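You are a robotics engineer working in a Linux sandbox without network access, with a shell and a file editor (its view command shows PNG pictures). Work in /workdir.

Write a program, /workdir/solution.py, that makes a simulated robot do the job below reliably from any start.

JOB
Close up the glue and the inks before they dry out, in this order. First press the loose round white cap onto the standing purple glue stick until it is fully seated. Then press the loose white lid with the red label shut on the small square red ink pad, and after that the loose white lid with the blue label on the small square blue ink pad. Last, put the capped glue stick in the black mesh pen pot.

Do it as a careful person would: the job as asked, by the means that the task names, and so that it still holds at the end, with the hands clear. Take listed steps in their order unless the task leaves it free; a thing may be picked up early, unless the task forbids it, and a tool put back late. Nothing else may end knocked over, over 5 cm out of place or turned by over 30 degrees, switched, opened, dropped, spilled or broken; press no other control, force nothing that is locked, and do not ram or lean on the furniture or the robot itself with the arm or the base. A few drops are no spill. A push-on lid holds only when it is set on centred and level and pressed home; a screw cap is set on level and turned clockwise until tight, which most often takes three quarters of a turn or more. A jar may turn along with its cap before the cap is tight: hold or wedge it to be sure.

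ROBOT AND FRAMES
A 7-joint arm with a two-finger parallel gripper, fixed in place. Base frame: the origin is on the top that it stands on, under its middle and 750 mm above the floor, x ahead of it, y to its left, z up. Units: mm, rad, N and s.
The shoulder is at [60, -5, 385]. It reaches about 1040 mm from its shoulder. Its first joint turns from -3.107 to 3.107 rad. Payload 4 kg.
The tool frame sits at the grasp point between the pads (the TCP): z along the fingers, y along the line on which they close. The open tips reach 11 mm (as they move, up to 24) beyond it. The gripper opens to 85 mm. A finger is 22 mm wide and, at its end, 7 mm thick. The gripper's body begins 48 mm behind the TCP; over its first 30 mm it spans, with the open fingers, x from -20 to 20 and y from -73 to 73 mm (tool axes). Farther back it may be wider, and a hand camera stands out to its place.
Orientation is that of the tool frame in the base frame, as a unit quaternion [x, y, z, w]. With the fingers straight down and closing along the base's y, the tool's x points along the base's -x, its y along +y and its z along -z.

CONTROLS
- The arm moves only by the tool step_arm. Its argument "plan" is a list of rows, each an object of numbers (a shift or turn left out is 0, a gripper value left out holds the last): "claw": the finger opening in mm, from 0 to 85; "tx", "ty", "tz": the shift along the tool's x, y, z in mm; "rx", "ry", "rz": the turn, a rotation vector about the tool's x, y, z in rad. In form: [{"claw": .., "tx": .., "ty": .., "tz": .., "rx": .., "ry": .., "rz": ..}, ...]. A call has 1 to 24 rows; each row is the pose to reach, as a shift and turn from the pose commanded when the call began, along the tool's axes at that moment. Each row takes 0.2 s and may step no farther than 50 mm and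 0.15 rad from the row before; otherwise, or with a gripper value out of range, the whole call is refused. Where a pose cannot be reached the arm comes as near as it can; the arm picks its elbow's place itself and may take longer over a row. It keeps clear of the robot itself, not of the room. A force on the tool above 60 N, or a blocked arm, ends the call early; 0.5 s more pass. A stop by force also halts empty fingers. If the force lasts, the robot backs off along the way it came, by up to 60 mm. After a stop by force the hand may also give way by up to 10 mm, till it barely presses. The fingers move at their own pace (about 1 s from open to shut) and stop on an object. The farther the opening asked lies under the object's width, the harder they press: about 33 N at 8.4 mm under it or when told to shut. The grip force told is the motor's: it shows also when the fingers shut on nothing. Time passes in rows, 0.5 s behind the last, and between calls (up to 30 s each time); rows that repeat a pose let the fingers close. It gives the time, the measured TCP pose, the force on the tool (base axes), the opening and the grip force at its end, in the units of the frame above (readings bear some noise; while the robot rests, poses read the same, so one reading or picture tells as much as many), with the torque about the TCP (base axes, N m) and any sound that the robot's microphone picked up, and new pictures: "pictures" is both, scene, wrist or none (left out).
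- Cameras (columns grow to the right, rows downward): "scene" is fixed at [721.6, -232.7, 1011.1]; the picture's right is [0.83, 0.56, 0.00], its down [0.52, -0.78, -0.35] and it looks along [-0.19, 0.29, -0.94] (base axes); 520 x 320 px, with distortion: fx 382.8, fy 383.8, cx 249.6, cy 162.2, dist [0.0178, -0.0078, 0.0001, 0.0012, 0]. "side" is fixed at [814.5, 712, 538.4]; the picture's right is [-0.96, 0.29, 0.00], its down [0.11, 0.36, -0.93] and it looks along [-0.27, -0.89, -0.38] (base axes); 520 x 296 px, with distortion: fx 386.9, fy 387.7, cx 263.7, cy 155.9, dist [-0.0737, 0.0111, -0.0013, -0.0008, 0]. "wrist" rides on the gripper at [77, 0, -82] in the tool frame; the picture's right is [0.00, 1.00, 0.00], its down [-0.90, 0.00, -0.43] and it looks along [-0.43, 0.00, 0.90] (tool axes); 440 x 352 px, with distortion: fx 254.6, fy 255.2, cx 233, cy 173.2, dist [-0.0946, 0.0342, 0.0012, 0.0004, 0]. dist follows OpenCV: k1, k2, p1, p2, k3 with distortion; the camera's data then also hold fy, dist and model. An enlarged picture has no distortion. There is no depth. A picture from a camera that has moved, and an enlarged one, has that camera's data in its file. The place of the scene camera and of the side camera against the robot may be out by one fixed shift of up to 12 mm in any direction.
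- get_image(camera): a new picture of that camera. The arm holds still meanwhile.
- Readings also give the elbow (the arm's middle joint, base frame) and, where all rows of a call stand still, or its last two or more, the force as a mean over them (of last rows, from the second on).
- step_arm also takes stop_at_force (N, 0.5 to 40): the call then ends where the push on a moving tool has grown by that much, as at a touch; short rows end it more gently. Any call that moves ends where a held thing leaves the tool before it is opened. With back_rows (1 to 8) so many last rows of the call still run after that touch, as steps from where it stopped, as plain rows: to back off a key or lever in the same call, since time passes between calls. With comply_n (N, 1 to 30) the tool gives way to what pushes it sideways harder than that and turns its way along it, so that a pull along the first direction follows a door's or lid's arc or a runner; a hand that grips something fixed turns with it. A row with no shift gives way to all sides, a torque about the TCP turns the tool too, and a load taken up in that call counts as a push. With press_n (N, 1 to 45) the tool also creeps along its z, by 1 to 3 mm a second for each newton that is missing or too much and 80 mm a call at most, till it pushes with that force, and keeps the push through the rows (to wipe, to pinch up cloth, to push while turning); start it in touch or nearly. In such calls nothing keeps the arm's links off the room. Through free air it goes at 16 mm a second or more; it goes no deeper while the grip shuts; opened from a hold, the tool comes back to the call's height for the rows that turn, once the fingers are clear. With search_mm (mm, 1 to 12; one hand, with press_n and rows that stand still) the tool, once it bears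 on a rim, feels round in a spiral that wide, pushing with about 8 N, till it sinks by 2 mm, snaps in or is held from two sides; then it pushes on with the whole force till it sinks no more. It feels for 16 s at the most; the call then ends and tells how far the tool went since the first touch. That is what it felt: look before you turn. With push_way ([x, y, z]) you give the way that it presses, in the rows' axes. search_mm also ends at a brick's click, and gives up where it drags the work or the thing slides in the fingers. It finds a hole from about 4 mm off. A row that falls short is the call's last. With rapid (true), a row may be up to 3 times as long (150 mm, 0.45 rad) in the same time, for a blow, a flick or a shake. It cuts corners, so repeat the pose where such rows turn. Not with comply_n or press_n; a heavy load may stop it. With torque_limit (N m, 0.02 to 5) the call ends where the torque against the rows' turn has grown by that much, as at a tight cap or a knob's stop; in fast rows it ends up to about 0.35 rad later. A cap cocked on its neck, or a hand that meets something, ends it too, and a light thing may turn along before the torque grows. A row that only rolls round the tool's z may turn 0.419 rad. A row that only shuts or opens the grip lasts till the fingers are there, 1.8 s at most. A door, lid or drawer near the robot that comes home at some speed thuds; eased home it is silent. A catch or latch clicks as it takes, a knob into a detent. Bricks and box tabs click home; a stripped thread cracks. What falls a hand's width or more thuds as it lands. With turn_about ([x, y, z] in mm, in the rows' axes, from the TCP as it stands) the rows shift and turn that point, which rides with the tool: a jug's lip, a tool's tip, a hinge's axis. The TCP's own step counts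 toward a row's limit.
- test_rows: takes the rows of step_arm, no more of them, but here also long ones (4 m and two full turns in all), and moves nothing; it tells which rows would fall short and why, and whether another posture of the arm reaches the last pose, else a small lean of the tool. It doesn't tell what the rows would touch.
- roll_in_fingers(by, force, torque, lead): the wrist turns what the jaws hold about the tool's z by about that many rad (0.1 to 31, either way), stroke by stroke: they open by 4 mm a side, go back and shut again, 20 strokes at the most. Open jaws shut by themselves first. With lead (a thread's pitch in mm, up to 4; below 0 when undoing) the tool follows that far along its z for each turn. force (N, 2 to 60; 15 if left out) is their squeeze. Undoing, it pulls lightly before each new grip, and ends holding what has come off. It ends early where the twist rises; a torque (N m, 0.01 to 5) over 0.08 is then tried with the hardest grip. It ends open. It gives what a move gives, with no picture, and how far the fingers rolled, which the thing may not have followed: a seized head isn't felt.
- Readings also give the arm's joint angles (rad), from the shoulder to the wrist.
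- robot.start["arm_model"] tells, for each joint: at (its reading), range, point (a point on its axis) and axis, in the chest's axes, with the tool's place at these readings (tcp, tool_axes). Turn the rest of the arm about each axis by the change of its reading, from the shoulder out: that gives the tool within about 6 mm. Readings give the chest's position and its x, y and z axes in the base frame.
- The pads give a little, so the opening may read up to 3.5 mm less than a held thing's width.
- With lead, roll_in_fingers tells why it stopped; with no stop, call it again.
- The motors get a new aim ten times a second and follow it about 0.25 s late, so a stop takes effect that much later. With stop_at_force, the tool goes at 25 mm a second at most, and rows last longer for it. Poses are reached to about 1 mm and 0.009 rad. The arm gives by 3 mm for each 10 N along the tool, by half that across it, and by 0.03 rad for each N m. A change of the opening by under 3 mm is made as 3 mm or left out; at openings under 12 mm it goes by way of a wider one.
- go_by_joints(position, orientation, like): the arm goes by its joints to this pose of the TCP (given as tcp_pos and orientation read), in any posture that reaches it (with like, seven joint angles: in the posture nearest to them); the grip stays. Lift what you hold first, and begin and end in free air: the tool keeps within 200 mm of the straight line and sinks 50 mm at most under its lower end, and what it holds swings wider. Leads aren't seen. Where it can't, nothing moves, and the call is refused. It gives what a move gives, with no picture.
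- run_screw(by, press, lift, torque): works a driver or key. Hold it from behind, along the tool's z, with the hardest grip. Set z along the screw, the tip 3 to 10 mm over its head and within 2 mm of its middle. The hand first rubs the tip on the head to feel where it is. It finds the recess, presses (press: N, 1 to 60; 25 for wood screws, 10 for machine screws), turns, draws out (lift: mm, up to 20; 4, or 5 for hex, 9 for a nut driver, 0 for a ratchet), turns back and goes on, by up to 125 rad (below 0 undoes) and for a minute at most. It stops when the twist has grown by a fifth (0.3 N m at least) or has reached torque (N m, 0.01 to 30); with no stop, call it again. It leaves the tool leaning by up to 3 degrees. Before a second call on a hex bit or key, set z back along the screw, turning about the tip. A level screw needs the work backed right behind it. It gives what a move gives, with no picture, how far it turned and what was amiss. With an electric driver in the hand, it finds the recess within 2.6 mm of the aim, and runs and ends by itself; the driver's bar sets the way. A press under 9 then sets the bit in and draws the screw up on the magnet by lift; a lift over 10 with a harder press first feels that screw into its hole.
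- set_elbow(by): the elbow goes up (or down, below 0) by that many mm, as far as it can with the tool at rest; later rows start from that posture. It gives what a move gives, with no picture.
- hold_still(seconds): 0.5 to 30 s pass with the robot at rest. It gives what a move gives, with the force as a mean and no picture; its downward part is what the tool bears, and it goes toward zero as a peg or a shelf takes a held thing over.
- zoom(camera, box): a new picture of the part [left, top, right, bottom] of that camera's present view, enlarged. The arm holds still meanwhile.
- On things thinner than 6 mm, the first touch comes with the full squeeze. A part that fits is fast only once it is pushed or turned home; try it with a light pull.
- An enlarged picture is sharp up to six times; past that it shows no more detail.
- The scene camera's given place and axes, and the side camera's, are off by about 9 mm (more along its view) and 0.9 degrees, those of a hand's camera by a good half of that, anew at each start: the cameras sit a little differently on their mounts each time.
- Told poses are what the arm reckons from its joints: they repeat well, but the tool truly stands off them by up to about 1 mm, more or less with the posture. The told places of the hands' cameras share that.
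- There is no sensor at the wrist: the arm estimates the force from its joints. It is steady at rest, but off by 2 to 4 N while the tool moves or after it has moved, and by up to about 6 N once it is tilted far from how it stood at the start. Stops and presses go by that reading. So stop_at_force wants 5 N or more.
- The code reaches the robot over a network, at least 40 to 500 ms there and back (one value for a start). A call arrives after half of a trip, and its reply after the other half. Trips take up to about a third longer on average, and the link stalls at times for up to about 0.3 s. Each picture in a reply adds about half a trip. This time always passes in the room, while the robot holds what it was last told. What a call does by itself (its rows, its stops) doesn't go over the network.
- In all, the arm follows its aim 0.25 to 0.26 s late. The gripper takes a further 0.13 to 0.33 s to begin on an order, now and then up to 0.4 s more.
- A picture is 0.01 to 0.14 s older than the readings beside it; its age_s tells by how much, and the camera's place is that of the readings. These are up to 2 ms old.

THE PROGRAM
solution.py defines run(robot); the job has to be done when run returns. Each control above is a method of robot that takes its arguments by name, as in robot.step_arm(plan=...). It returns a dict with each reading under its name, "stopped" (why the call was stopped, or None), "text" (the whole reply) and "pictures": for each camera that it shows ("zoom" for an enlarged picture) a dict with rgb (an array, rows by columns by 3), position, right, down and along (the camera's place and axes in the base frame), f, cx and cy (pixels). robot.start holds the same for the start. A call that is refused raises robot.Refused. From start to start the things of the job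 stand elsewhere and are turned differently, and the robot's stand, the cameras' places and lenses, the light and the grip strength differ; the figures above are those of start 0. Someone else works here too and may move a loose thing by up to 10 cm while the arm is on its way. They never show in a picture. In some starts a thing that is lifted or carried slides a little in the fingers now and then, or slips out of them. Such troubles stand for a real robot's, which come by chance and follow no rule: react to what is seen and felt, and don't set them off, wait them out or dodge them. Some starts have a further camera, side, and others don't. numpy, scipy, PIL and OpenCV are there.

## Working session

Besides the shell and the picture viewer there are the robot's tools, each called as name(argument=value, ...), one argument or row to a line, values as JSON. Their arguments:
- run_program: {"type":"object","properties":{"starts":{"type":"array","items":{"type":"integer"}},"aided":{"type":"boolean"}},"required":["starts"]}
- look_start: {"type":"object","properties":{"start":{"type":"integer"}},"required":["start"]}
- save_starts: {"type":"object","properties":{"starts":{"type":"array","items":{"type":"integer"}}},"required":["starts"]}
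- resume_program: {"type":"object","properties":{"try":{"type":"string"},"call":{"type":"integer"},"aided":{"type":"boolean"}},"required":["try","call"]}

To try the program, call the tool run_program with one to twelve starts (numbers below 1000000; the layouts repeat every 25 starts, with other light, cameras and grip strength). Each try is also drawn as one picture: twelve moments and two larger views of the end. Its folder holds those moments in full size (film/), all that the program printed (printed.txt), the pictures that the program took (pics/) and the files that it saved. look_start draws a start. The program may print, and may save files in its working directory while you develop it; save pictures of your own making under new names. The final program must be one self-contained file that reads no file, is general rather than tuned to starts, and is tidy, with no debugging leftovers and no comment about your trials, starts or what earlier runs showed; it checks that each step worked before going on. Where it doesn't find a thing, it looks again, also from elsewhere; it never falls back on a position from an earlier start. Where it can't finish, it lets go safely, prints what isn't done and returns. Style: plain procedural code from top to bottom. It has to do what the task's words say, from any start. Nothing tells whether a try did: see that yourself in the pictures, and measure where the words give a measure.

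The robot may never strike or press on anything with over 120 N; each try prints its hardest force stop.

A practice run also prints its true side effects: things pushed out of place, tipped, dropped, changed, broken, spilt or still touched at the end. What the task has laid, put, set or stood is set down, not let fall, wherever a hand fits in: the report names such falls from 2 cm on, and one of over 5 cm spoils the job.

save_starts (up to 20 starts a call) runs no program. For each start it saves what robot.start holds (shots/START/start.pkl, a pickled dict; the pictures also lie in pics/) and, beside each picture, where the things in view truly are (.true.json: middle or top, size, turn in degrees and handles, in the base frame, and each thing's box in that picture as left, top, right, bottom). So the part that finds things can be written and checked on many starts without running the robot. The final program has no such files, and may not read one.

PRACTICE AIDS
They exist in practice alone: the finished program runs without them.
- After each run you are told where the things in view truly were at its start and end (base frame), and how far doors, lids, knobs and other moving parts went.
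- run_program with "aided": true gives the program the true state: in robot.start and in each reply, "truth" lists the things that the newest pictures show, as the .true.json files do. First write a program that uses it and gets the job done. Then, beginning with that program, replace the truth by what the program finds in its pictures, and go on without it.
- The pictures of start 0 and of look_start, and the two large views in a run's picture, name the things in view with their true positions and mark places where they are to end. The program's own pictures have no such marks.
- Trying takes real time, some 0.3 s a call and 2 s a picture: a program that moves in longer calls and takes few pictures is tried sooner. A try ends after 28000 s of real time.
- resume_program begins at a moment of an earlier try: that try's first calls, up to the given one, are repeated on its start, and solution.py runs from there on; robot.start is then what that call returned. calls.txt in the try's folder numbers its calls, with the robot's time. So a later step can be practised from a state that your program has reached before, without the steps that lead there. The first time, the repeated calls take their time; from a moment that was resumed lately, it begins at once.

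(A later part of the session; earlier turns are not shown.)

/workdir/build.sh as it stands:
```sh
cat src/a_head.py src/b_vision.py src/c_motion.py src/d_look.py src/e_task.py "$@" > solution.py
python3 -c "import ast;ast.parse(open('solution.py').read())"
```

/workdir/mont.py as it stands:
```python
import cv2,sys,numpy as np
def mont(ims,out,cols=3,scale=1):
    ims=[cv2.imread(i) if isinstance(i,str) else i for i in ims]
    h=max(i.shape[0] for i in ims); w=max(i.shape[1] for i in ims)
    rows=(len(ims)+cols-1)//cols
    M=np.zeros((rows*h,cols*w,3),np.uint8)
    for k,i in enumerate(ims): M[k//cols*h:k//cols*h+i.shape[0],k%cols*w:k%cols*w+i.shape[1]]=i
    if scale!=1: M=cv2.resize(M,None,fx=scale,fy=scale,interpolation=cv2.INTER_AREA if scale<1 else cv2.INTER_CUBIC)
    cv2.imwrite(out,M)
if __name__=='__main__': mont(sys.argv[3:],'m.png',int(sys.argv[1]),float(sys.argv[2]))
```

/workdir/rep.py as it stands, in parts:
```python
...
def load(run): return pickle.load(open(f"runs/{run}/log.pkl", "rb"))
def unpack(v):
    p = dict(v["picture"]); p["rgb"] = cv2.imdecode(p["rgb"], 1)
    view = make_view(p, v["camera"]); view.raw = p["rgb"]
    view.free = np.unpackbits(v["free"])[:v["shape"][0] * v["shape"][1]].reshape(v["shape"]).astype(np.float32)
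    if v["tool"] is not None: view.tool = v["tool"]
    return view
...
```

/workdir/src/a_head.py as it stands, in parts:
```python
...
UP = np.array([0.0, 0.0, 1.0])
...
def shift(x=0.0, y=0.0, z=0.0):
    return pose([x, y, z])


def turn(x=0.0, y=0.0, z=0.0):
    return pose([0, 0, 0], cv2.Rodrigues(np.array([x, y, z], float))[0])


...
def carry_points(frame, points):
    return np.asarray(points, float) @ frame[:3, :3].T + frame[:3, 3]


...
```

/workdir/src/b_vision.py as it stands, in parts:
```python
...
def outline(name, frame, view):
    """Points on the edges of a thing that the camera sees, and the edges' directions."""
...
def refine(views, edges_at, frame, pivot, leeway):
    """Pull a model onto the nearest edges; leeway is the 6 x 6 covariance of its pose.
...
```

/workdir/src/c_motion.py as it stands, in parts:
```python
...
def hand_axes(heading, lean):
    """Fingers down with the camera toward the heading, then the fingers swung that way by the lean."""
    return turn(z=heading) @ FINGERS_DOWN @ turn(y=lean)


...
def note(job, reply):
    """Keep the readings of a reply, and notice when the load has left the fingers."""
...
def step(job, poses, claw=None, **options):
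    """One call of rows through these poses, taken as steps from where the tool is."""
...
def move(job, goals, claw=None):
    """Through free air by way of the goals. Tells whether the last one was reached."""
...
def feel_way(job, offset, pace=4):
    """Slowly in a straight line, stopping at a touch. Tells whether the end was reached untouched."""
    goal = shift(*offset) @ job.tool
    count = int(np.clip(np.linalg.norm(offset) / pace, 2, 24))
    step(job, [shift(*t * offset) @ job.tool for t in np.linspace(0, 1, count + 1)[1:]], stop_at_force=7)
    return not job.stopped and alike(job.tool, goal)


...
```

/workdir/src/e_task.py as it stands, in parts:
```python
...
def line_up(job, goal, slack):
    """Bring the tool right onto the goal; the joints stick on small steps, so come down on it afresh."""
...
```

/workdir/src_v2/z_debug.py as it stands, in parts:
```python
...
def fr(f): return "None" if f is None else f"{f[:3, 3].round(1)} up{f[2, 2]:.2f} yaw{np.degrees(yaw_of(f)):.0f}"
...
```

```bash
cd /workdir && cat > st1.py <<'EOF'
import re, glob, numpy as np
np.set_printoptions(suppress=True, precision=2, linewidth=200)
def vec(s): return np.array([float(x) for x in s.split()])
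print("slides")
for f in sorted(glob.glob("runs/0[12]*/out.txt")):
    t=open(f).read()
    for m in re.finditer(r"fit (\D+) W (\S+) [^\n]*\n\s*grip (True|False) \[(.*?)\] \[(.*?)\]",t):
        d,r=vec(m[4]),vec(m[5])
        if np.abs(d).max()>2.5 or np.abs(r).max()>3 or m[3]=="False": print(f[5:-8],m[1],m[2],m[3],d,r)
print("cap insertions: lineup miss (rad,tan), stop miss (rad,tan), dz")
rows=[]
for f in sorted(glob.glob("runs/0[12]*/out.txt")):
    t=open(f).read()
    parts=re.split(r"\nclose ",t)
    if len(parts)<2: continue
    k=0
    for m in re.finditer(r"-> aim_at_base \[(.*?)\] .*?swing\[(.*?)\] twist(\S+)\n\s*line_up \[.*?\]\n(?:.*\n)*?\s*-> line_up \[(.*?)\]\n\s*step \{'stop_at_force': 7\} \[(.*?)\]",parts[1]):
        g,sw,lu,st=vec(m[1]),vec(m[2]),vec(m[4]),vec(m[5])
        a=np.arctan2(g[1],g[0]-60); R=np.array([[np.cos(a),np.sin(a)],[-np.sin(a),np.cos(a)]])
        print(f[5:-8],k,"r%.0f"%np.hypot(g[0]-60,g[1]),sw,m[3],R@lu[:2],R@(st-g)[:2],"%.1f"%(st-g)[2], "FAIL" if (st-g)[2]>4 else "")
        k+=1
EOF
python3 st1.py
```

```text
slides
015_start14 red lid 0.96 True [-4.04  0.01  7.98] [ 0.1 -4.8 -0.1]
015_start5 cap 0.72 True [-1.71  0.04  2.08] [-0.1  3.1 -0.1]
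015_start5 cap 0.76 True [ 1.84 -0.01 -3.57] [-0.  -3.1 -0. ]
015_start5 blue lid 0.94 True [-0.57 -0.02  4.41] [-0.2  0.8  0.3]
015_start5 capped stick 0.53 True [ -3.49   0.18 -18.65] [-0.  -9.7 -0. ]
015_start5 capped stick 0.79 True [ 3.69 -0.03 15.92] [0.2 9.2 0.4]
015_start5 capped stick 0.82 True [-1.   -0.15  2.68] [0.1 0.3 0.2]
018_start14 red lid 0.91 True [-0.2  -0.02  3.89] [0.  0.1 0.2]
023_start30 cap 0.95 True [-0.67  0.11 -0.38] [-0.3 -3.1 -0.5]
023_start32 blue lid 0.92 True [ 1.31  0.03 -0.84] [ 0.1 -9.8  1. ]
024_start34 cap 0.41 False [0. 0. 0.] [0. 0. 0.]
024_start34 capped stick 0.25 False [0. 0. 0.] [0. 0. 0.]
025_start35 cap 0.82 True [ 0.26 -0.06 -3.14] [-0.1  0.2  0. ]
025_start35 red lid 0.92 True [0.16 0.01 5.07] [-0.   0.8  0. ]
026_start25 red lid 0.94 True [-0.18 -0.02  4.34] [ 0.  -0.8  0.2]
026_start38 capped stick 0.88 True [3.16 0.   4.09] [-0.   3.  -0.1]
026_start38 capped stick 0.91 True [2.54 0.   3.01] [0.  2.4 0. ]
026_start38 capped stick 0.91 True [2.81 0.02 3.76] [-0.   2.8 -0.1]
027_start51 pot 0.60 True [-5.71  0.25  0.37] [-0.1 -3.9 -0.1]
028_start50 pot 0.66 True [-5.51  0.16 -1.03] [ 0.  -3.8  0. ]
028_start50 pot 0.72 True [-2.61  0.08  0.58] [-0.  -0.2 -0. ]
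028_start54 pot 0.65 True [-6.63 -0.45 -1.63] [ 0.1 -4.1  0.3]
028_start54 pot 0.61 True [-5.21  0.   12.22] [0.  0.1 0. ]
029_start53 red lid 0.97 True [-0.24 -0.    4.94] [-0.2  0.  -0. ]
029_start60 capped stick 0.51 True [-10.65  -0.13   9.46] [-0.1 -8.6 -0. ]
029_start60 capped stick 0.64 True [ 9.08 -0.33  3.66] [0.2 8.  0. ]
cap insertions: lineup miss (rad,tan), stop miss (rad,tan), dz
014_start6 0 r423 [-0. -0.] 5 [-0.29  0.18] [ 0.08 -0.12] 1.3 
015_start11 0 r408 [-0. -0.] -1 [-0.16  0.43] [0.77 0.15] -2.8 
015_start14 0 r360 [ 0. -0.] 7 [-0.18  0.06] [0.53 0.34] 0.9 
015_start2 0 r314 [-0. -0.] -1 [-0.29  0.07] [ 0.48 -0.17] 1.2 
015_start5 0 r807 [ 9. 17.] -28 [0.28 0.07] [1.04 1.19] 12.9 FAIL
015_start5 1 r807 [ 2. 20.] -6 [0.2  0.25] [ 0.14 -0.52] 12.2 FAIL
015_start5 2 r807 [ 9. 17.] -29 [0.15 0.32] [ 0.28 -0.23] 12.6 FAIL
015_start5 3 r807 [ 2. 19.] -6 [ 0.15 -0.24] [1.44 0.24] 11.9 FAIL
015_start5 4 r807 [ 7. 18.] -21 [-0.08 -0.1 ] [ 0.18 -0.22] -0.1 
018_start13 0 r518 [-0. -0.] 8 [-0.2  -0.04] [0.51 0.06] 1.0 
018_start14 0 r360 [ 0. -0.] 14 [ 0.07 -0.08] [0.75 0.29] 0.9 
018_start27 0 r314 [-0.  0.] 13 [0.24 0.19] [ 0.4  -0.06] 1.6 
018_start3 0 r731 [0. 5.] -5 [ 0.16 -0.21] [0.43 0.25] 13.6 FAIL
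018_start3 1 r731 [1. 5.] -12 [-0.03 -0.28] [ 0.25 -0.43] 13.4 FAIL
018_start3 2 r731 [-1.  5.] 10 [-0.33 -0.12] [ 0.7  -0.08] 0.8 
018_start7 0 r401 [ 0. -0.] -6 [0.18 0.16] [ 0.78 -0.35] 0.6 
018_start8 0 r523 [0. 0.] 2 [ 0.19 -0.02] [ 0.5  -0.04] 13.5 FAIL
018_start8 1 r523 [ 0. -0.] 2 [-0.02  0.09] [1.2 0. ] 13.6 FAIL
018_start8 2 r523 [ 0. -0.] 9 [ 0.21 -0.09] [0.42 0.27] 0.8 
021_start29 0 r683 [ 0. -0.] 7 [-0.03  0.03] [ 1.23 -0.46] 1.0 
023_start30 0 r807 [ 8. 18.] -24 [-0.18  0.22] [0.52 0.14] 12.9 FAIL
023_start30 1 r807 [ 2. 20.] -7 [-0.05 -0.26] [ 0.89 -0.1 ] 11.9 FAIL
023_start30 2 r807 [ 9. 21.] -21 [-0.26 -0.1 ] [0.53 0.24] 0.2 
023_start32 0 r403 [ 0. -0.] -6 [-0.12  0.06] [0.21 0.5 ] 0.7 
024_start30 0 r805 [-49.  35.] 55 [-0.06 -0.32] [0.84 0.3 ] 11.4 FAIL
024_start30 1 r805 [-49.  34.] 56 [-0.1   0.08] [0.32 0.16] 12.1 FAIL
024_start30 2 r805 [-49.  34.] 56 [0.31 0.08] [0.61 0.03] 12.3 FAIL
024_start30 3 r806 [-50.  34.] 56 [-0.18  0.06] [0.68 0.62] 12.7 FAIL
024_start30 4 r805 [-50.  33.] 56 [-0.35  0.02] [-0.68  0.18] 12.4 FAIL
024_start30 5 r806 [-50.  33.] 57 [0.27 0.12] [1.43 0.13] 0.1 
024_start34 0 r420 [-6. 24.] 7 [-0.09  0.1 ] [ 1.33 -0.1 ] 0.0 
025_start35 0 r500 [-0. -0.] -3 [0.25 0.1 ] [ 0.57 -0.14] 1.2 
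025_start37 0 r800 [ 5. 19.] -13 [-0.28 -0.03] [ 0.12 -0.4 ] 0.5 
026_start25 0 r747 [-1.  9.] 7 [ 0.01 -0.21] [ 0.9  -0.43] 0.9 
026_start26 0 r727 [0. 5.] 1 [-0.15 -0.02] [ 0.12 -0.16] 1.0 
026_start31 0 r423 [-0. -0.] 2 [ 0.18 -0.02] [ 1.12 -0.05] 13.3 FAIL
026_start31 1 r423 [-0.  0.] 2 [0.05 0.13] [ 0.7  -0.06] 0.9 
026_start33 0 r523 [-0. -0.] 6 [-0.07 -0.2 ] [0.71 0.04] 13.7 FAIL
026_start33 1 r523 [-0. -0.] 6 [ 0.04 -0.39] [ 0.69 -0.16] 13.5 FAIL
026_start33 2 r523 [-0. -0.] 6 [-0.09  0.13] [ 0.7  -0.06] 1.1 
026_start36 0 r411 [ 0. -0.] -7 [-0.14  0.11] [ 0.94 -0.12] 0.9 
026_start38 0 r517 [ 0. -0.] 0 [ 0.18 -0.08] [0.32 0.31] 1.1 
027_start38 0 r518 [ 0. -0.] 7 [-0.05 -0.01] [ 0.5  -0.26] 1.0 
027_start51 0 r725 [0. 5.] 2 [-0.31 -0.3 ] [1.3  0.07] 1.3 
028_start50 0 r748 [ 0. 10.] -2 [-0.12 -0.27] [1.12 0.02] 0.9 
028_start54 0 r683 [-0. -0.] 0 [ 0.06 -0.25] [ 0.92 -0.4 ] 1.0 
029_start39 0 r361 [-0. -0.] -1 [-0.06  0.07] [0.55 0.2 ] 13.8 FAIL
029_start39 1 r361 [-0.  0.] -1 [0.11 0.01] [ 0.47 -0.38] 1.4 
029_start52 0 r315 [ 0. -0.] -2 [ 0.21 -0.2 ] [ 0.69 -0.1 ] 1.0 
029_start53 0 r731 [-0.  5.] 3 [ 0.03 -0.09] [ 0.09 -0.11] 1.5 
029_start57 0 r401 [-0. -0.] -6 [ 0.   -0.21] [0.28 0.  ] 0.7 
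029_start59 0 r425 [-0. -0.] 4 [0.33 0.08] [ 0.23 -0.17] 1.5 
029_start60 0 r503 [ 0. -0.] -3 [-0.06 -0.21] [0.28 0.  ] 13.9 FAIL
029_start60 1 r503 [ 0. -0.] -3 [0.32 0.09] [ 0.5  -0.21] 14.1 FAIL
029_start60 2 r503 [ 0. -0.] -3 [0.13 0.03] [ 0.57 -0.28] 14.1 FAIL
029_start60 3 r503 [ 0. -0.] -3 [-0.03 -0.4 ] [ 1.28 -0.55] 14.1 FAIL
029_start60 4 r503 [ 0. -0.] -3 [-0.37  0.14] [0.21 0.64] 1.2 
029_start61 0 r409 [-0. -0.] -0 [-0.21 -0.18] [-0.15 -0.65] 1.1 
029_start63 0 r518 [-0. -0.] -6 [ 0.18 -0.07] [0.73 0.34] 13.1 FAIL
029_start63 1 r518 [-0. -0.] -6 [0.01 0.15] [ 0.76 -0.07] 13.1 FAIL
029_start63 2 r518 [-0. -0.] -6 [0.   0.38] [0.51 0.38] 12.8 FAIL
029_start63 3 r518 [-0. -0.] -6 [0.29 0.16] [0.16 0.79] 13.1 FAIL
029_start63 4 r518 [-0. -0.] -6 [-0.15  0.05] [-0.44 -0.25] 12.9 FAIL
029_start63 5 r518 [-0. -0.] -6 [-0.1 -0.3] [ 1.52 -0.14] 12.8 FAIL
029_start63 6 r518 [-0. -0.] -6 [-0.21 -0.19] [0.13 0.57] 0.7 
```

```bash
cd /workdir && cat > src/x_exp.py <<'EOF'


def run(robot):
    np.set_printoptions(suppress=True, precision=2)
    job = SimpleNamespace(robot=robot, places={}, spots=[], borrowed={}, failed=[], tumbled=set(), held=None, sounds="")
    note(job, robot.start)
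    step(job, [job.tool @ turn(z=job.joints[6] * t) for t in np.linspace(0, 1, 11)[1:]])
    for r, lean in ((330, 0), (500, 0), (680, 0), (800, 0.35)):
        for rep in range(2):
            b = 0.3 * rep - 0.1
            goal = shift(60, 0, 0) @ turn(z=b) @ shift(r, 0, 150) @ hand_axes(0, lean)
            R = turn(z=-b)[:3, :3]
            move(job, [shift(z=30) @ goal], 25)
            move(job, [shift(z=10) @ goal, shift(z=3.5) @ goal, goal])
            out = [R @ (job.tool[:3, 3] - goal[:3, 3])]
            line_up(job, goal, 0.35)
            out.append(R @ (job.tool[:3, 3] - goal[:3, 3]))
            for d in (3, 3, 10):
                feel_way(job, -d * UP, 1.5)
                out.append(R @ (job.tool[:3, 3] - goal[:3, 3]))
            step(job, [shift(z=1.5) @ job.tool])
            out.append(R @ (job.tool[:3, 3] - goal[:3, 3]))
            print(r, *out)
EOF
sh build.sh src/x_exp.py
```

```text
(no output)
```

run_program(
  starts=[63],
  aided=true,
)

```text
start 63: the program ran to its end; ended at 102 s after 65 calls; force stops 0; side effects: none; picture: runs/030_start63/film.png
truly, at the start (base frame, mm): purple glue stick middle [552.0, -160.0, 44.0], turned -152.0 degrees; red ink pad middle [699.0, -149.0, 10.0], turned -139.0 degrees; blue ink pad middle [589.0, 31.0, 10.0], turned -125.0 degrees; pen pot middle [1019.0, -69.0, 49.0], turned -31.0 degrees; black ink pad middle [397.0, -380.0, 11.0], turned 161.0 degrees; dog stamp middle [499.0, -372.0, 19.0], turned -180.0 degrees; black ink pad lid middle [397.0, -380.0, 6.0], turned 161.0 degrees; large acrylic block middle [497.0, -373.0, 9.0], turned 0.0 degrees; small acrylic block middle [480.0, -286.0, 12.0], turned -175.0 degrees; paw stamp middle [475.0, -533.0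, 19.0], turned 180.0 degrees; long acrylic block middle [390.0, -536.0, 9.0], turned 174.0 degrees; square acrylic block middle [475.0, -532.0, 9.0], turned 0.0 degrees; bone stamp middle [227.0, -390.0, 6.0], turned -180.0 degrees; stamp case lid middle [185.0, -369.0, 16.0], turned to -0.0 degrees (shut 0.0, open 178.0); red ink pad lid middle [330.0, -150.0, 6.0], turned -180.0 degrees; stamp case middle [185.0, -367.0, 5.0], turned -180.0 degrees
truly, at the end (base frame, mm): purple glue stick middle [552.0, -160.0, 44.0], turned -152.0 degrees; red ink pad middle [699.0, -149.0, 10.0], turned -139.0 degrees; blue ink pad middle [589.0, 31.0, 10.0], turned -125.0 degrees; pen pot middle [1019.0, -69.0, 49.0], turned -31.0 degrees; purple glue stick cap middle [560.0, -100.0, 15.0], turned -180.0 degrees
truly, parts that move: stamp case lid turns from 0 (shut) to 178 (open) degrees: -0 at the start, -0 to -0 on the way, -0 at the end; stamping platform lid turns from 0 (shut) to 180 (open) degrees: -0.3 at the start, -0.3 to -0.3 on the way, -0.3 at the end
330 [-0.41 -0.4  -0.5 ] [0.33 0.18 0.2 ] [-0.3  -0.49 -2.4 ] [-0.53 -0.21 -5.9 ] [ -0.09   0.34 -16.2 ] [ -0.19   0.33 -13.9 ]
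330 [-0.45 -0.58 -0.2 ] [-0.05 -0.15 -0.7 ] [ 0.38 -0.55 -3.1 ] [ 0.14  0.32 -6.  ] [  0.3   -0.43 -16.3 ] [  0.08   0.02 -15.  ]
500 [-0.2  1.   0.4] [-0.    0.02  0.  ] [-0.19 -0.1  -2.6 ] [-0.19 -0.1  -6.2 ] [ -0.54   0.36 -15.5 ] [ -0.53   0.27 -14.2 ]
500 [ 0.47 -0.03  0.2 ] [-0.1  -0.32  0.2 ] [-0.02 -0.44 -2.8 ] [ 0.08 -0.46 -6.5 ] [ -0.1    0.19 -15.7 ] [ -0.16  -0.11 -14.5 ]
680 [ 1.5   0.04 -0.4 ] [-0.27 -0.34 -0.2 ] [-0.29 -0.14 -3.  ] [-0.69 -0.18 -5.8 ] [ -0.58  -0.27 -16.  ] [ -0.69  -0.18 -14.5 ]
680 [-0.28  0.37 -0.5 ] [ 0.19 -0.34 -0.2 ] [ 0.31 -0.26 -3.6 ] [ 0.72 -0.24 -6.  ] [ -0.12   0.13 -16.5 ] [  0.07   0.09 -14.8 ]
800 [-0.14  0.35 -0.3 ] [ 0.02 -0.23 -0.3 ] [ 0.25 -0.51 -3.  ] [ 0.03 -0.33 -5.7 ] [ -0.32  -0.87 -15.7 ] [ -0.34  -0.67 -14.3 ]
800 [-0.63  0.7  -0.1 ] [-0.08  0.39 -0.5 ] [ 0.22  0.33 -3.7 ] [-0.53  0.17 -6.8 ] [ -0.29   0.33 -16.7 ] [ -0.29   0.33 -15.3 ]
```

```bash
cd /workdir && cat rep.py; ls runs/*/log.pkl | wc -l; cat mc2.out | grep -cE "FAIL|NOPRESS|NOTBACK"; ps aux | grep -c "mc2.py"; nproc
```

```text
"""offline replay helpers"""
import pickle, sys, cv2, numpy as np
from mont import mont
exec("".join(open(f"src/{f}.py").read() for f in ["a_head", "b_vision", "c_motion", "d_look"]))
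np.set_printoptions(suppress=True, linewidth=200, precision=2)
def load(run): return pickle.load(open(f"runs/{run}/log.pkl", "rb"))
def unpack(v):
    p = dict(v["picture"]); p["rgb"] = cv2.imdecode(p["rgb"], 1)
    view = make_view(p, v["camera"]); view.raw = p["rgb"]
    view.free = np.unpackbits(v["free"])[:v["shape"][0] * v["shape"][1]].reshape(v["shape"]).astype(np.float32)
    if v["tool"] is not None: view.tool = v["tool"]
    return view
def draw(view, items, text="", scale=1, gamma=1.0):
    im = (255 * (view.raw[..., ::-1] / 255.) ** gamma).astype(np.uint8).copy()
    edge = cv2.morphologyEx((view.free > .5).astype(np.uint8), cv2.MORPH_GRADIENT, np.ones((2, 2))) > 0
    im[edge] = (255, 128, 0)
    if scale != 1: im = cv2.resize(im, None, fx=scale, fy=scale, interpolation=cv2.INTER_CUBIC)
    for k, (name, frame) in enumerate(items):
        for x, y in (project(view, outline(name, frame, view)[0]) + .5) * scale - .5:
            cv2.circle(im, (int(round(x * 16)), int(round(y * 16))), 14, [(0, 255, 0), (0, 0, 255), (0, 255, 255)][k % 3], -1, cv2.LINE_AA, 4)
    cv2.putText(im, text, (4, 16), 0, .55, (0, 0, 0), 3); cv2.putText(im, text, (4, 16), 0, .55, (0, 255, 255), 1)
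    return im
def show(entries, cols=3, scale=1, gamma=1.0, out="m.png"):
    ims = []
    for tag, e in entries:
        v = unpack(e["view"]); rs = [e["result"]] if e["kind"] == "fit" else e["result"][:3]
        ims.append(draw(v, [(e["name"], r[0]) for r in rs], f"{tag} {e['name']} " + " ".join(f"{r[1]:.2f}" for r in rs), gamma=gamma))
    mont(ims, out, cols, scale)
if __name__ == "__main__":
    es = []
    for a in sys.argv[3:]:
        run, ks = a.split(":"); L = load(run)
        es += [(f"{run[4:]}#{k}", L[int(k)]) for k in ks.split(",")]
    show(es, int(sys.argv[1]), float(sys.argv[2]))
51
0
1
2
```

```bash
cd /workdir && tail -5 mc2.out | cut -c1-200; cat > st2.py <<'EOF'
import re, glob
from rep import *
def vec(s): return np.array([float(x) for x in s.split()])
rows=[]
for f in sorted(glob.glob("runs/0[12]*/out.txt")):
    t=open(f).read(); run=f[5:-8]
    parts=re.split(r"\nclose ",t)
    if len(parts)<2: continue
    try: L=load(run)
    except Exception: continue
    k=0; prev=None
    for m in re.finditer(r"#(\d+) fit stick W [^\n]*\n\s*#(\d+) fit cap W[^\n]*\n\s*grip True[^\n]*\n\s*-> aim_at_base \[(.*?)\] .*?swing\[(.*?)\] twist(\S+)\n\s*line_up \[.*?\]\n(?:.*\n)*?\s*-> line_up \[(.*?)\]\n\s*step \{'stop_at_force': 7\} \[(.*?)\]",parts[1]):
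        g,sw,lu,st=vec(m[3]),vec(m[4]),vec(m[6]),vec(m[7])
        a=np.arctan2(g[1],g[0]-60); R=np.array([[np.cos(a),np.sin(a)],[-np.sin(a),np.cos(a)]])
        off=0.7*np.array([np.cos(2.4*k),np.sin(2.4*k)]) if k>2 else np.zeros(2)
        try:
            e=L[int(m[1])]; v=unpack(e["view"]); fr=e["result"][0]
            alts=[]
            for tilt in (0.01,0.03):
                lee=np.diag(np.array([3,3,1.5,tilt,tilt,0.1])**2)
                f2,s=refine([v],lambda at,seen: outline("stick",at,seen),fr,carry_points(fr,78*UP),lee)
                alts.append(np.r_[R@(carry_points(f2,78*UP)-fr[:3,3])[:2], f2[2,3]])
            e2=L[int(m[2])]; v2=unpack(e2["view"])
            fail=(st-g)[2]>4
            print(run,k,sw,"aim",R@(off+lu[:2]),"z%.1f"%fr[2,3],*alts,"dz %.1f"%(st-g)[2],"FAIL" if fail else "")
            rows.append((run,R@(off+lu[:2]),alts,fail,(st-g)[2],sw))
        except Exception as ex: print(run,"err",ex)
        k+=1
pickle.dump(rows,open("st2.pkl","wb"))
EOF
python3 st2.py
```

```text
272 2s [room blue lid] take blue lid [340. -10.] l0 w50 -> [657. -63.]
273 2s [room blue lid] take blue lid [340. -10.] l0 w50 -> [630.   3.]
277 9s [room blue lid] take blue lid [340. -10.] l0 w50 -> [664. -85.]
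287 6s [room red lid] take capped stick [798. 163.] l10 w25 -> [634. 138.]
324 6s [room blue lid] take pot [903. -79.] l25 w5 -> [846. 126.] take pot [846. 126.] l25 w5 -> [903. -79.]
014_start6 0 [-0. -0.] aim [-0.29  0.18] z0.3 [-0.07  0.19  0.36] [-0.07  0.18  0.36] dz 1.3 
015_start11 0 [-0. -0.] aim [-0.16  0.43] z0.5 [ 0.56 -0.    0.99] [ 0.56 -0.    1.  ] dz -2.8 
015_start14 0 [ 0. -0.] aim [-0.18  0.06] z0.1 [0.29 0.29 0.29] [0.29 0.29 0.29] dz 0.9 
015_start2 0 [-0. -0.] aim [-0.29  0.07] z0.4 [0.28 0.12 0.5 ] [0.28 0.12 0.5 ] dz 1.2 
015_start5 0 [ 9. 17.] aim [0.28 0.07] z1.3 [-0.26  0.1   1.84] [-0.26  0.1   1.84] dz 12.9 FAIL
015_start5 1 [ 9. 17.] aim [0.15 0.32] z1.5 [-0.41  0.09  1.65] [-0.41  0.1   1.66] dz 12.6 FAIL
015_start5 2 [ 2. 19.] aim [ 0.15 -0.24] z1.7 [-0.47  0.05  1.86] [-0.47  0.05  1.86] dz 11.9 FAIL
015_start5 3 [ 7. 18.] aim [0.4 0.4] z1.4 [-0.47  0.07  1.29] [-0.47  0.07  1.29] dz -0.1 
018_start13 0 [-0. -0.] aim [-0.2  -0.04] z0.4 [ 0.15 -0.08  0.72] [ 0.15 -0.08  0.71] dz 1.0 
018_start14 0 [ 0. -0.] aim [ 0.07 -0.08] z0.2 [0.34 0.3  0.32] [0.33 0.3  0.31] dz 0.9 
018_start27 0 [-0.  0.] aim [0.24 0.19] z0.3 [0.32 0.01 0.56] [0.32 0.01 0.54] dz 1.6 
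018_start3 0 [0. 5.] aim [ 0.16 -0.21] z-0.0 [ 0.03 -0.02  0.16] [ 0.04 -0.02  0.2 ] dz 13.6 FAIL
018_start3 1 [1. 5.] aim [-0.03 -0.28] z-0.0 [0.02 0.   0.08] [0.02 0.   0.09] dz 13.4 FAIL
018_start3 2 [-1.  5.] aim [-0.33 -0.12] z0.0 [ 0.03 -0.02  0.09] [ 0.03 -0.02  0.06] dz 0.8 
018_start7 0 [ 0. -0.] aim [0.18 0.16] z0.2 [0.23 0.12 0.47] [0.24 0.12 0.48] dz 0.6 
018_start8 0 [0. 0.] aim [ 0.19 -0.02] z0.3 [-0.01  0.13  0.37] [-0.01  0.13  0.38] dz 13.5 FAIL
018_start8 1 [ 0. -0.] aim [-0.02  0.09] z0.1 [0.01 0.12 0.09] [0.   0.12 0.08] dz 13.6 FAIL
018_start8 2 [ 0. -0.] aim [ 0.21 -0.09] z0.3 [0.01 0.11 0.46] [0.01 0.12 0.46] dz 0.8 
021_start29 0 [ 0. -0.] aim [-0.03  0.03] z0.3 [ 0.38 -0.16  0.46] [ 0.37 -0.15  0.44] dz 1.0 
023_start30 0 [ 8. 18.] aim [-0.18  0.22] z1.6 [-0.29 -0.37  2.07] [-0.29 -0.37  2.08] dz 12.9 FAIL
023_start30 1 [ 2. 20.] aim [-0.05 -0.26] z1.7 [-0.4  -0.18  1.97] [-0.41 -0.18  1.95] dz 11.9 FAIL
023_start32 0 [ 0. -0.] aim [-0.12  0.06] z0.5 [0.04 0.38 0.6 ] [0.03 0.38 0.59] dz 0.7 
024_start30 0 [-49.  35.] aim [-0.06 -0.32] z1.5 [-0.26 -0.41  0.63] [-0.21 -0.49  0.57] dz 11.4 FAIL
024_start30 1 [-49.  34.] aim [-0.1   0.08] z1.0 [-0.22 -0.29  0.31] [-0.21 -0.31  0.3 ] dz 12.1 FAIL
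024_start30 2 [-49.  34.] aim [0.31 0.08] z0.8 [-0.27 -0.11  0.45] [-0.27 -0.12  0.45] dz 12.3 FAIL
024_start30 3 [-50.  34.] aim [0.31 0.56] z0.7 [-0.27 -0.01  0.51] [-0.26 -0.03  0.51] dz 12.7 FAIL
024_start30 4 [-50.  33.] aim [-1.05 -0.02] z0.6 [-0.24  0.01  0.34] [-0.24  0.01  0.34] dz 12.4 FAIL
024_start30 5 [-50.  33.] aim [ 0.81 -0.32] z0.4 [-0.17  0.04  0.19] [-0.18  0.05  0.23] dz 0.1 
024_start34 0 [-6. 24.] aim [-0.09  0.1 ] z1.1 [0.14 0.14 1.16] [0.14 0.14 1.15] dz 0.0 
025_start35 0 [-0. -0.] aim [0.25 0.1 ] z1.1 [ 0.36 -0.12  1.63] [ 0.36 -0.12  1.6 ] dz 1.2 
025_start37 0 [ 5. 19.] aim [-0.28 -0.03] z0.3 [-0.09  0.15  0.65] [-0.09  0.15  0.65] dz 0.5 
026_start25 0 [-1.  9.] aim [ 0.01 -0.21] z0.9 [0.09 0.25 1.19] [0.09 0.25 1.19] dz 0.9 
026_start26 0 [0. 5.] aim [-0.15 -0.02] z0.4 [-0.09 -0.17  0.53] [-0.08 -0.17  0.54] dz 1.0 
026_start31 0 [-0. -0.] aim [ 0.18 -0.02] z0.2 [ 0.26 -0.3   0.34] [ 0.25 -0.3   0.32] dz 13.3 FAIL
026_start31 1 [-0.  0.] aim [0.05 0.13] z0.2 [ 0.23 -0.29  0.24] [ 0.23 -0.29  0.26] dz 0.9 
026_start33 0 [-0. -0.] aim [-0.07 -0.2 ] z0.4 [0.13 0.13 0.47] [0.13 0.13 0.47] dz 13.7 FAIL
026_start33 1 [-0. -0.] aim [ 0.04 -0.39] z0.4 [0.11 0.09 0.4 ] [0.11 0.09 0.4 ] dz 13.5 FAIL
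026_start33 2 [-0. -0.] aim [-0.09  0.13] z0.4 [0.11 0.1  0.47] [0.11 0.1  0.47] dz 1.1 
026_start36 0 [ 0. -0.] aim [-0.14  0.11] z0.6 [0.02 0.06 0.69] [0.02 0.06 0.69] dz 0.9 
026_start38 0 [ 0. -0.] aim [ 0.18 -0.08] z0.6 [ 0.24 -0.04  0.77] [ 0.24 -0.04  0.77] dz 1.1 
027_start38 0 [ 0. -0.] aim [-0.05 -0.01] z0.5 [ 0.27 -0.05  0.55] [ 0.26 -0.05  0.54] dz 1.0 
027_start51 0 [0. 5.] aim [-0.31 -0.3 ] z0.5 [ 0.07 -0.23  0.7 ] [ 0.07 -0.23  0.7 ] dz 1.3 
028_start50 0 [ 0. 10.] aim [-0.12 -0.27] z0.7 [-0.06  0.02  1.  ] [-0.06  0.02  1.01] dz 0.9 
028_start54 0 [-0. -0.] aim [ 0.06 -0.25] z0.5 [ 0.11 -0.1   0.56] [ 0.11 -0.1   0.56] dz 1.0 
029_start39 0 [-0. -0.] aim [-0.06  0.07] z0.2 [-0.11  0.13  0.08] [-0.1   0.14  0.09] dz 13.8 FAIL
029_start39 1 [-0.  0.] aim [0.11 0.01] z0.3 [-0.09  0.14  0.4 ] [-0.09  0.14  0.4 ] dz 1.4 
029_start52 0 [ 0. -0.] aim [ 0.21 -0.2 ] z0.7 [ 0.2  -0.09  0.86] [ 0.2  -0.09  0.86] dz 1.0 
029_start53 0 [-0.  5.] aim [ 0.03 -0.09] z0.3 [ 0.2  -0.13  0.48] [ 0.2  -0.13  0.47] dz 1.5 
029_start57 0 [-0. -0.] aim [ 0.   -0.21] z0.5 [ 0.23 -0.02  0.62] [ 0.23 -0.03  0.63] dz 0.7 
029_start59 0 [-0. -0.] aim [0.33 0.08] z0.4 [0.28 0.01 0.53] [0.28 0.01 0.53] dz 1.5 
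029_start60 0 [ 0. -0.] aim [-0.06 -0.21] z0.7 [-0.36 -0.13  0.77] [-0.36 -0.13  0.77] dz 13.9 FAIL
029_start60 1 [ 0. -0.] aim [0.32 0.09] z0.6 [-0.39 -0.16  0.63] [-0.39 -0.16  0.63] dz 14.1 FAIL
029_start60 2 [ 0. -0.] aim [0.13 0.03] z0.5 [-0.4  -0.21  0.43] [-0.4  -0.21  0.43] dz 14.1 FAIL
029_start60 3 [ 0. -0.] aim [ 0.66 -0.31] z0.6 [-0.37 -0.19  0.62] [-0.37 -0.19  0.63] dz 14.1 FAIL
029_start60 4 [ 0. -0.] aim [-0.95  0.53] z0.5 [-0.39 -0.16  0.55] [-0.39 -0.16  0.55] dz 1.2 
029_start61 0 [-0. -0.] aim [-0.21 -0.18] z0.9 [ 0.11 -0.05  1.2 ] [ 0.12 -0.06  1.21] dz 1.1 
029_start63 0 [-0. -0.] aim [ 0.18 -0.07] z0.9 [-0.   0.3  1.3] [-0.01  0.3   1.28] dz 13.1 FAIL
029_start63 1 [-0. -0.] aim [0.01 0.15] z1.1 [-0.03  0.34  1.18] [-0.03  0.34  1.18] dz 13.1 FAIL
029_start63 2 [-0. -0.] aim [0.   0.38] z1.1 [-0.04  0.34  1.17] [-0.04  0.34  1.17] dz 12.8 FAIL
029_start63 3 [-0. -0.] aim [0.52 0.82] z1.2 [-0.04  0.31  1.22] [-0.04  0.31  1.22] dz 13.1 FAIL
029_start63 4 [-0. -0.] aim [-0.77 -0.28] z1.2 [-0.04  0.33  1.2 ] [-0.04  0.33  1.2 ] dz 12.9 FAIL
029_start63 5 [-0. -0.] aim [ 0.58 -0.47] z1.2 [-0.05  0.33  1.21] [-0.05  0.33  1.21] dz 12.8 FAIL
029_start63 6 [-0. -0.] aim [-0.59  0.39] z1.1 [-0.1   0.33  0.9 ] [-0.1   0.33  0.9 ] dz 0.7 
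```

```bash
cd /workdir && cat > st3.py <<'EOF'
import pickle, numpy as np, collections, itertools
from scipy.stats import ncx2
rows=pickle.load(open("st2.pkl","rb"))
by=collections.defaultdict(list)
for run,aim,alts,fail,dz,sw in rows:
    if run in("024_start30","015_start5"): continue
    by[run].append((aim,alts[0][:2],fail))
rng=np.random.default_rng(0); E=rng.normal(size=(600,2))
res=[]
for beta,mu,s,c in itertools.product((0,1,1.5,2,3),(0,-.2,-.4,-.6,-.8),(.15,.3,.45),(1.06,)):
    ll=0;first=0
    for run,L in by.items():
        p=np.ones(len(E))
        for aim,alt,fail in L:
            r=aim-beta*alt-[mu,0]-s*E
            q=ncx2.cdf((c/.33)**2,2,(r**2).sum(1)/.33**2+1e-9)
            p*=(1-q) if fail else q
        ll+=np.log(p.mean())
    res.append((ll,beta,mu,s))
for r in sorted(res,reverse=True)[:12]: print(np.round(r,2))
print([np.round(max(r for r in res if r[1]==b),2) for b in (0,1)])
EOF
python3 st3.py
```

```text
[-19.81   2.    -0.8    0.15]
[-20.48   1.5   -0.8    0.15]
[-21.59   2.    -0.6    0.3 ]
[-21.72   2.    -0.8    0.3 ]
[-21.86   2.    -0.6    0.15]
[-22.16   1.5   -0.6    0.3 ]
[-22.24   1.5   -0.8    0.3 ]
[-22.53   1.    -0.8    0.15]
[-22.84   3.    -0.8    0.15]
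[-23.16   1.5   -0.6    0.15]
[-23.76   1.    -0.6    0.3 ]
[-23.8   2.   -0.4   0.3]
[array([-29.83,   0.  ,  -0.4 ,   0.45]), array([-22.53,   1.  ,  -0.8 ,   0.15])]
```

```bash
cd /workdir && cat > st3.py <<'EOF'
import pickle, numpy as np, collections, itertools
from scipy.stats import ncx2
rows=pickle.load(open("st2.pkl","rb"))
by=collections.defaultdict(list)
for run,aim,alts,fail,dz,sw in rows:
    if run in("024_start30","015_start5"): continue
    by[run].append((aim,alts[0],fail))
rng=np.random.default_rng(0); E=rng.normal(size=(300,2))
res=[]
for beta,gam,mu,s in itertools.product((0,1,1.6,2.2),(0,-.25,-.5),(0,-.25,-.5,-.75,-1),(.15,.3)):
    ll=0;c=1.06
    for run,L in by.items():
        p=np.ones(len(E))
        for aim,alt,fail in L:
            r=aim-beta*alt[:2]-[mu+gam*alt[2],0]-s*E
            q=ncx2.cdf((c/.33)**2,2,(r**2).sum(1)/.33**2+1e-9)
            p*=(1-q) if fail else q
        ll+=np.log(p.mean())
    res.append((ll,beta,gam,mu,s))
for r in sorted(res,reverse=True)[:14]: print(np.round(r,2))
EOF
python3 st3.py
```

```text
[-20.03   2.2    0.    -0.75   0.15]
[-20.46   1.6    0.    -0.75   0.15]
[-21.69   2.2    0.    -0.75   0.3 ]
[-21.84   2.2   -0.25  -0.75   0.15]
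[-21.88   1.6    0.    -0.75   0.3 ]
[-21.98   1.6   -0.25  -0.75   0.15]
[-22.09   2.2   -0.25  -0.5    0.15]
[-22.1    2.2    0.    -1.     0.15]
[-22.28   1.6    0.    -1.     0.15]
[-22.38   2.2   -0.25  -0.5    0.3 ]
[-22.47   2.2    0.    -0.5    0.3 ]
[-22.51   1.6   -0.25  -0.5    0.3 ]
[-22.7    1.6   -0.25  -0.5    0.15]
[-22.79   1.     0.    -0.75   0.15]
```

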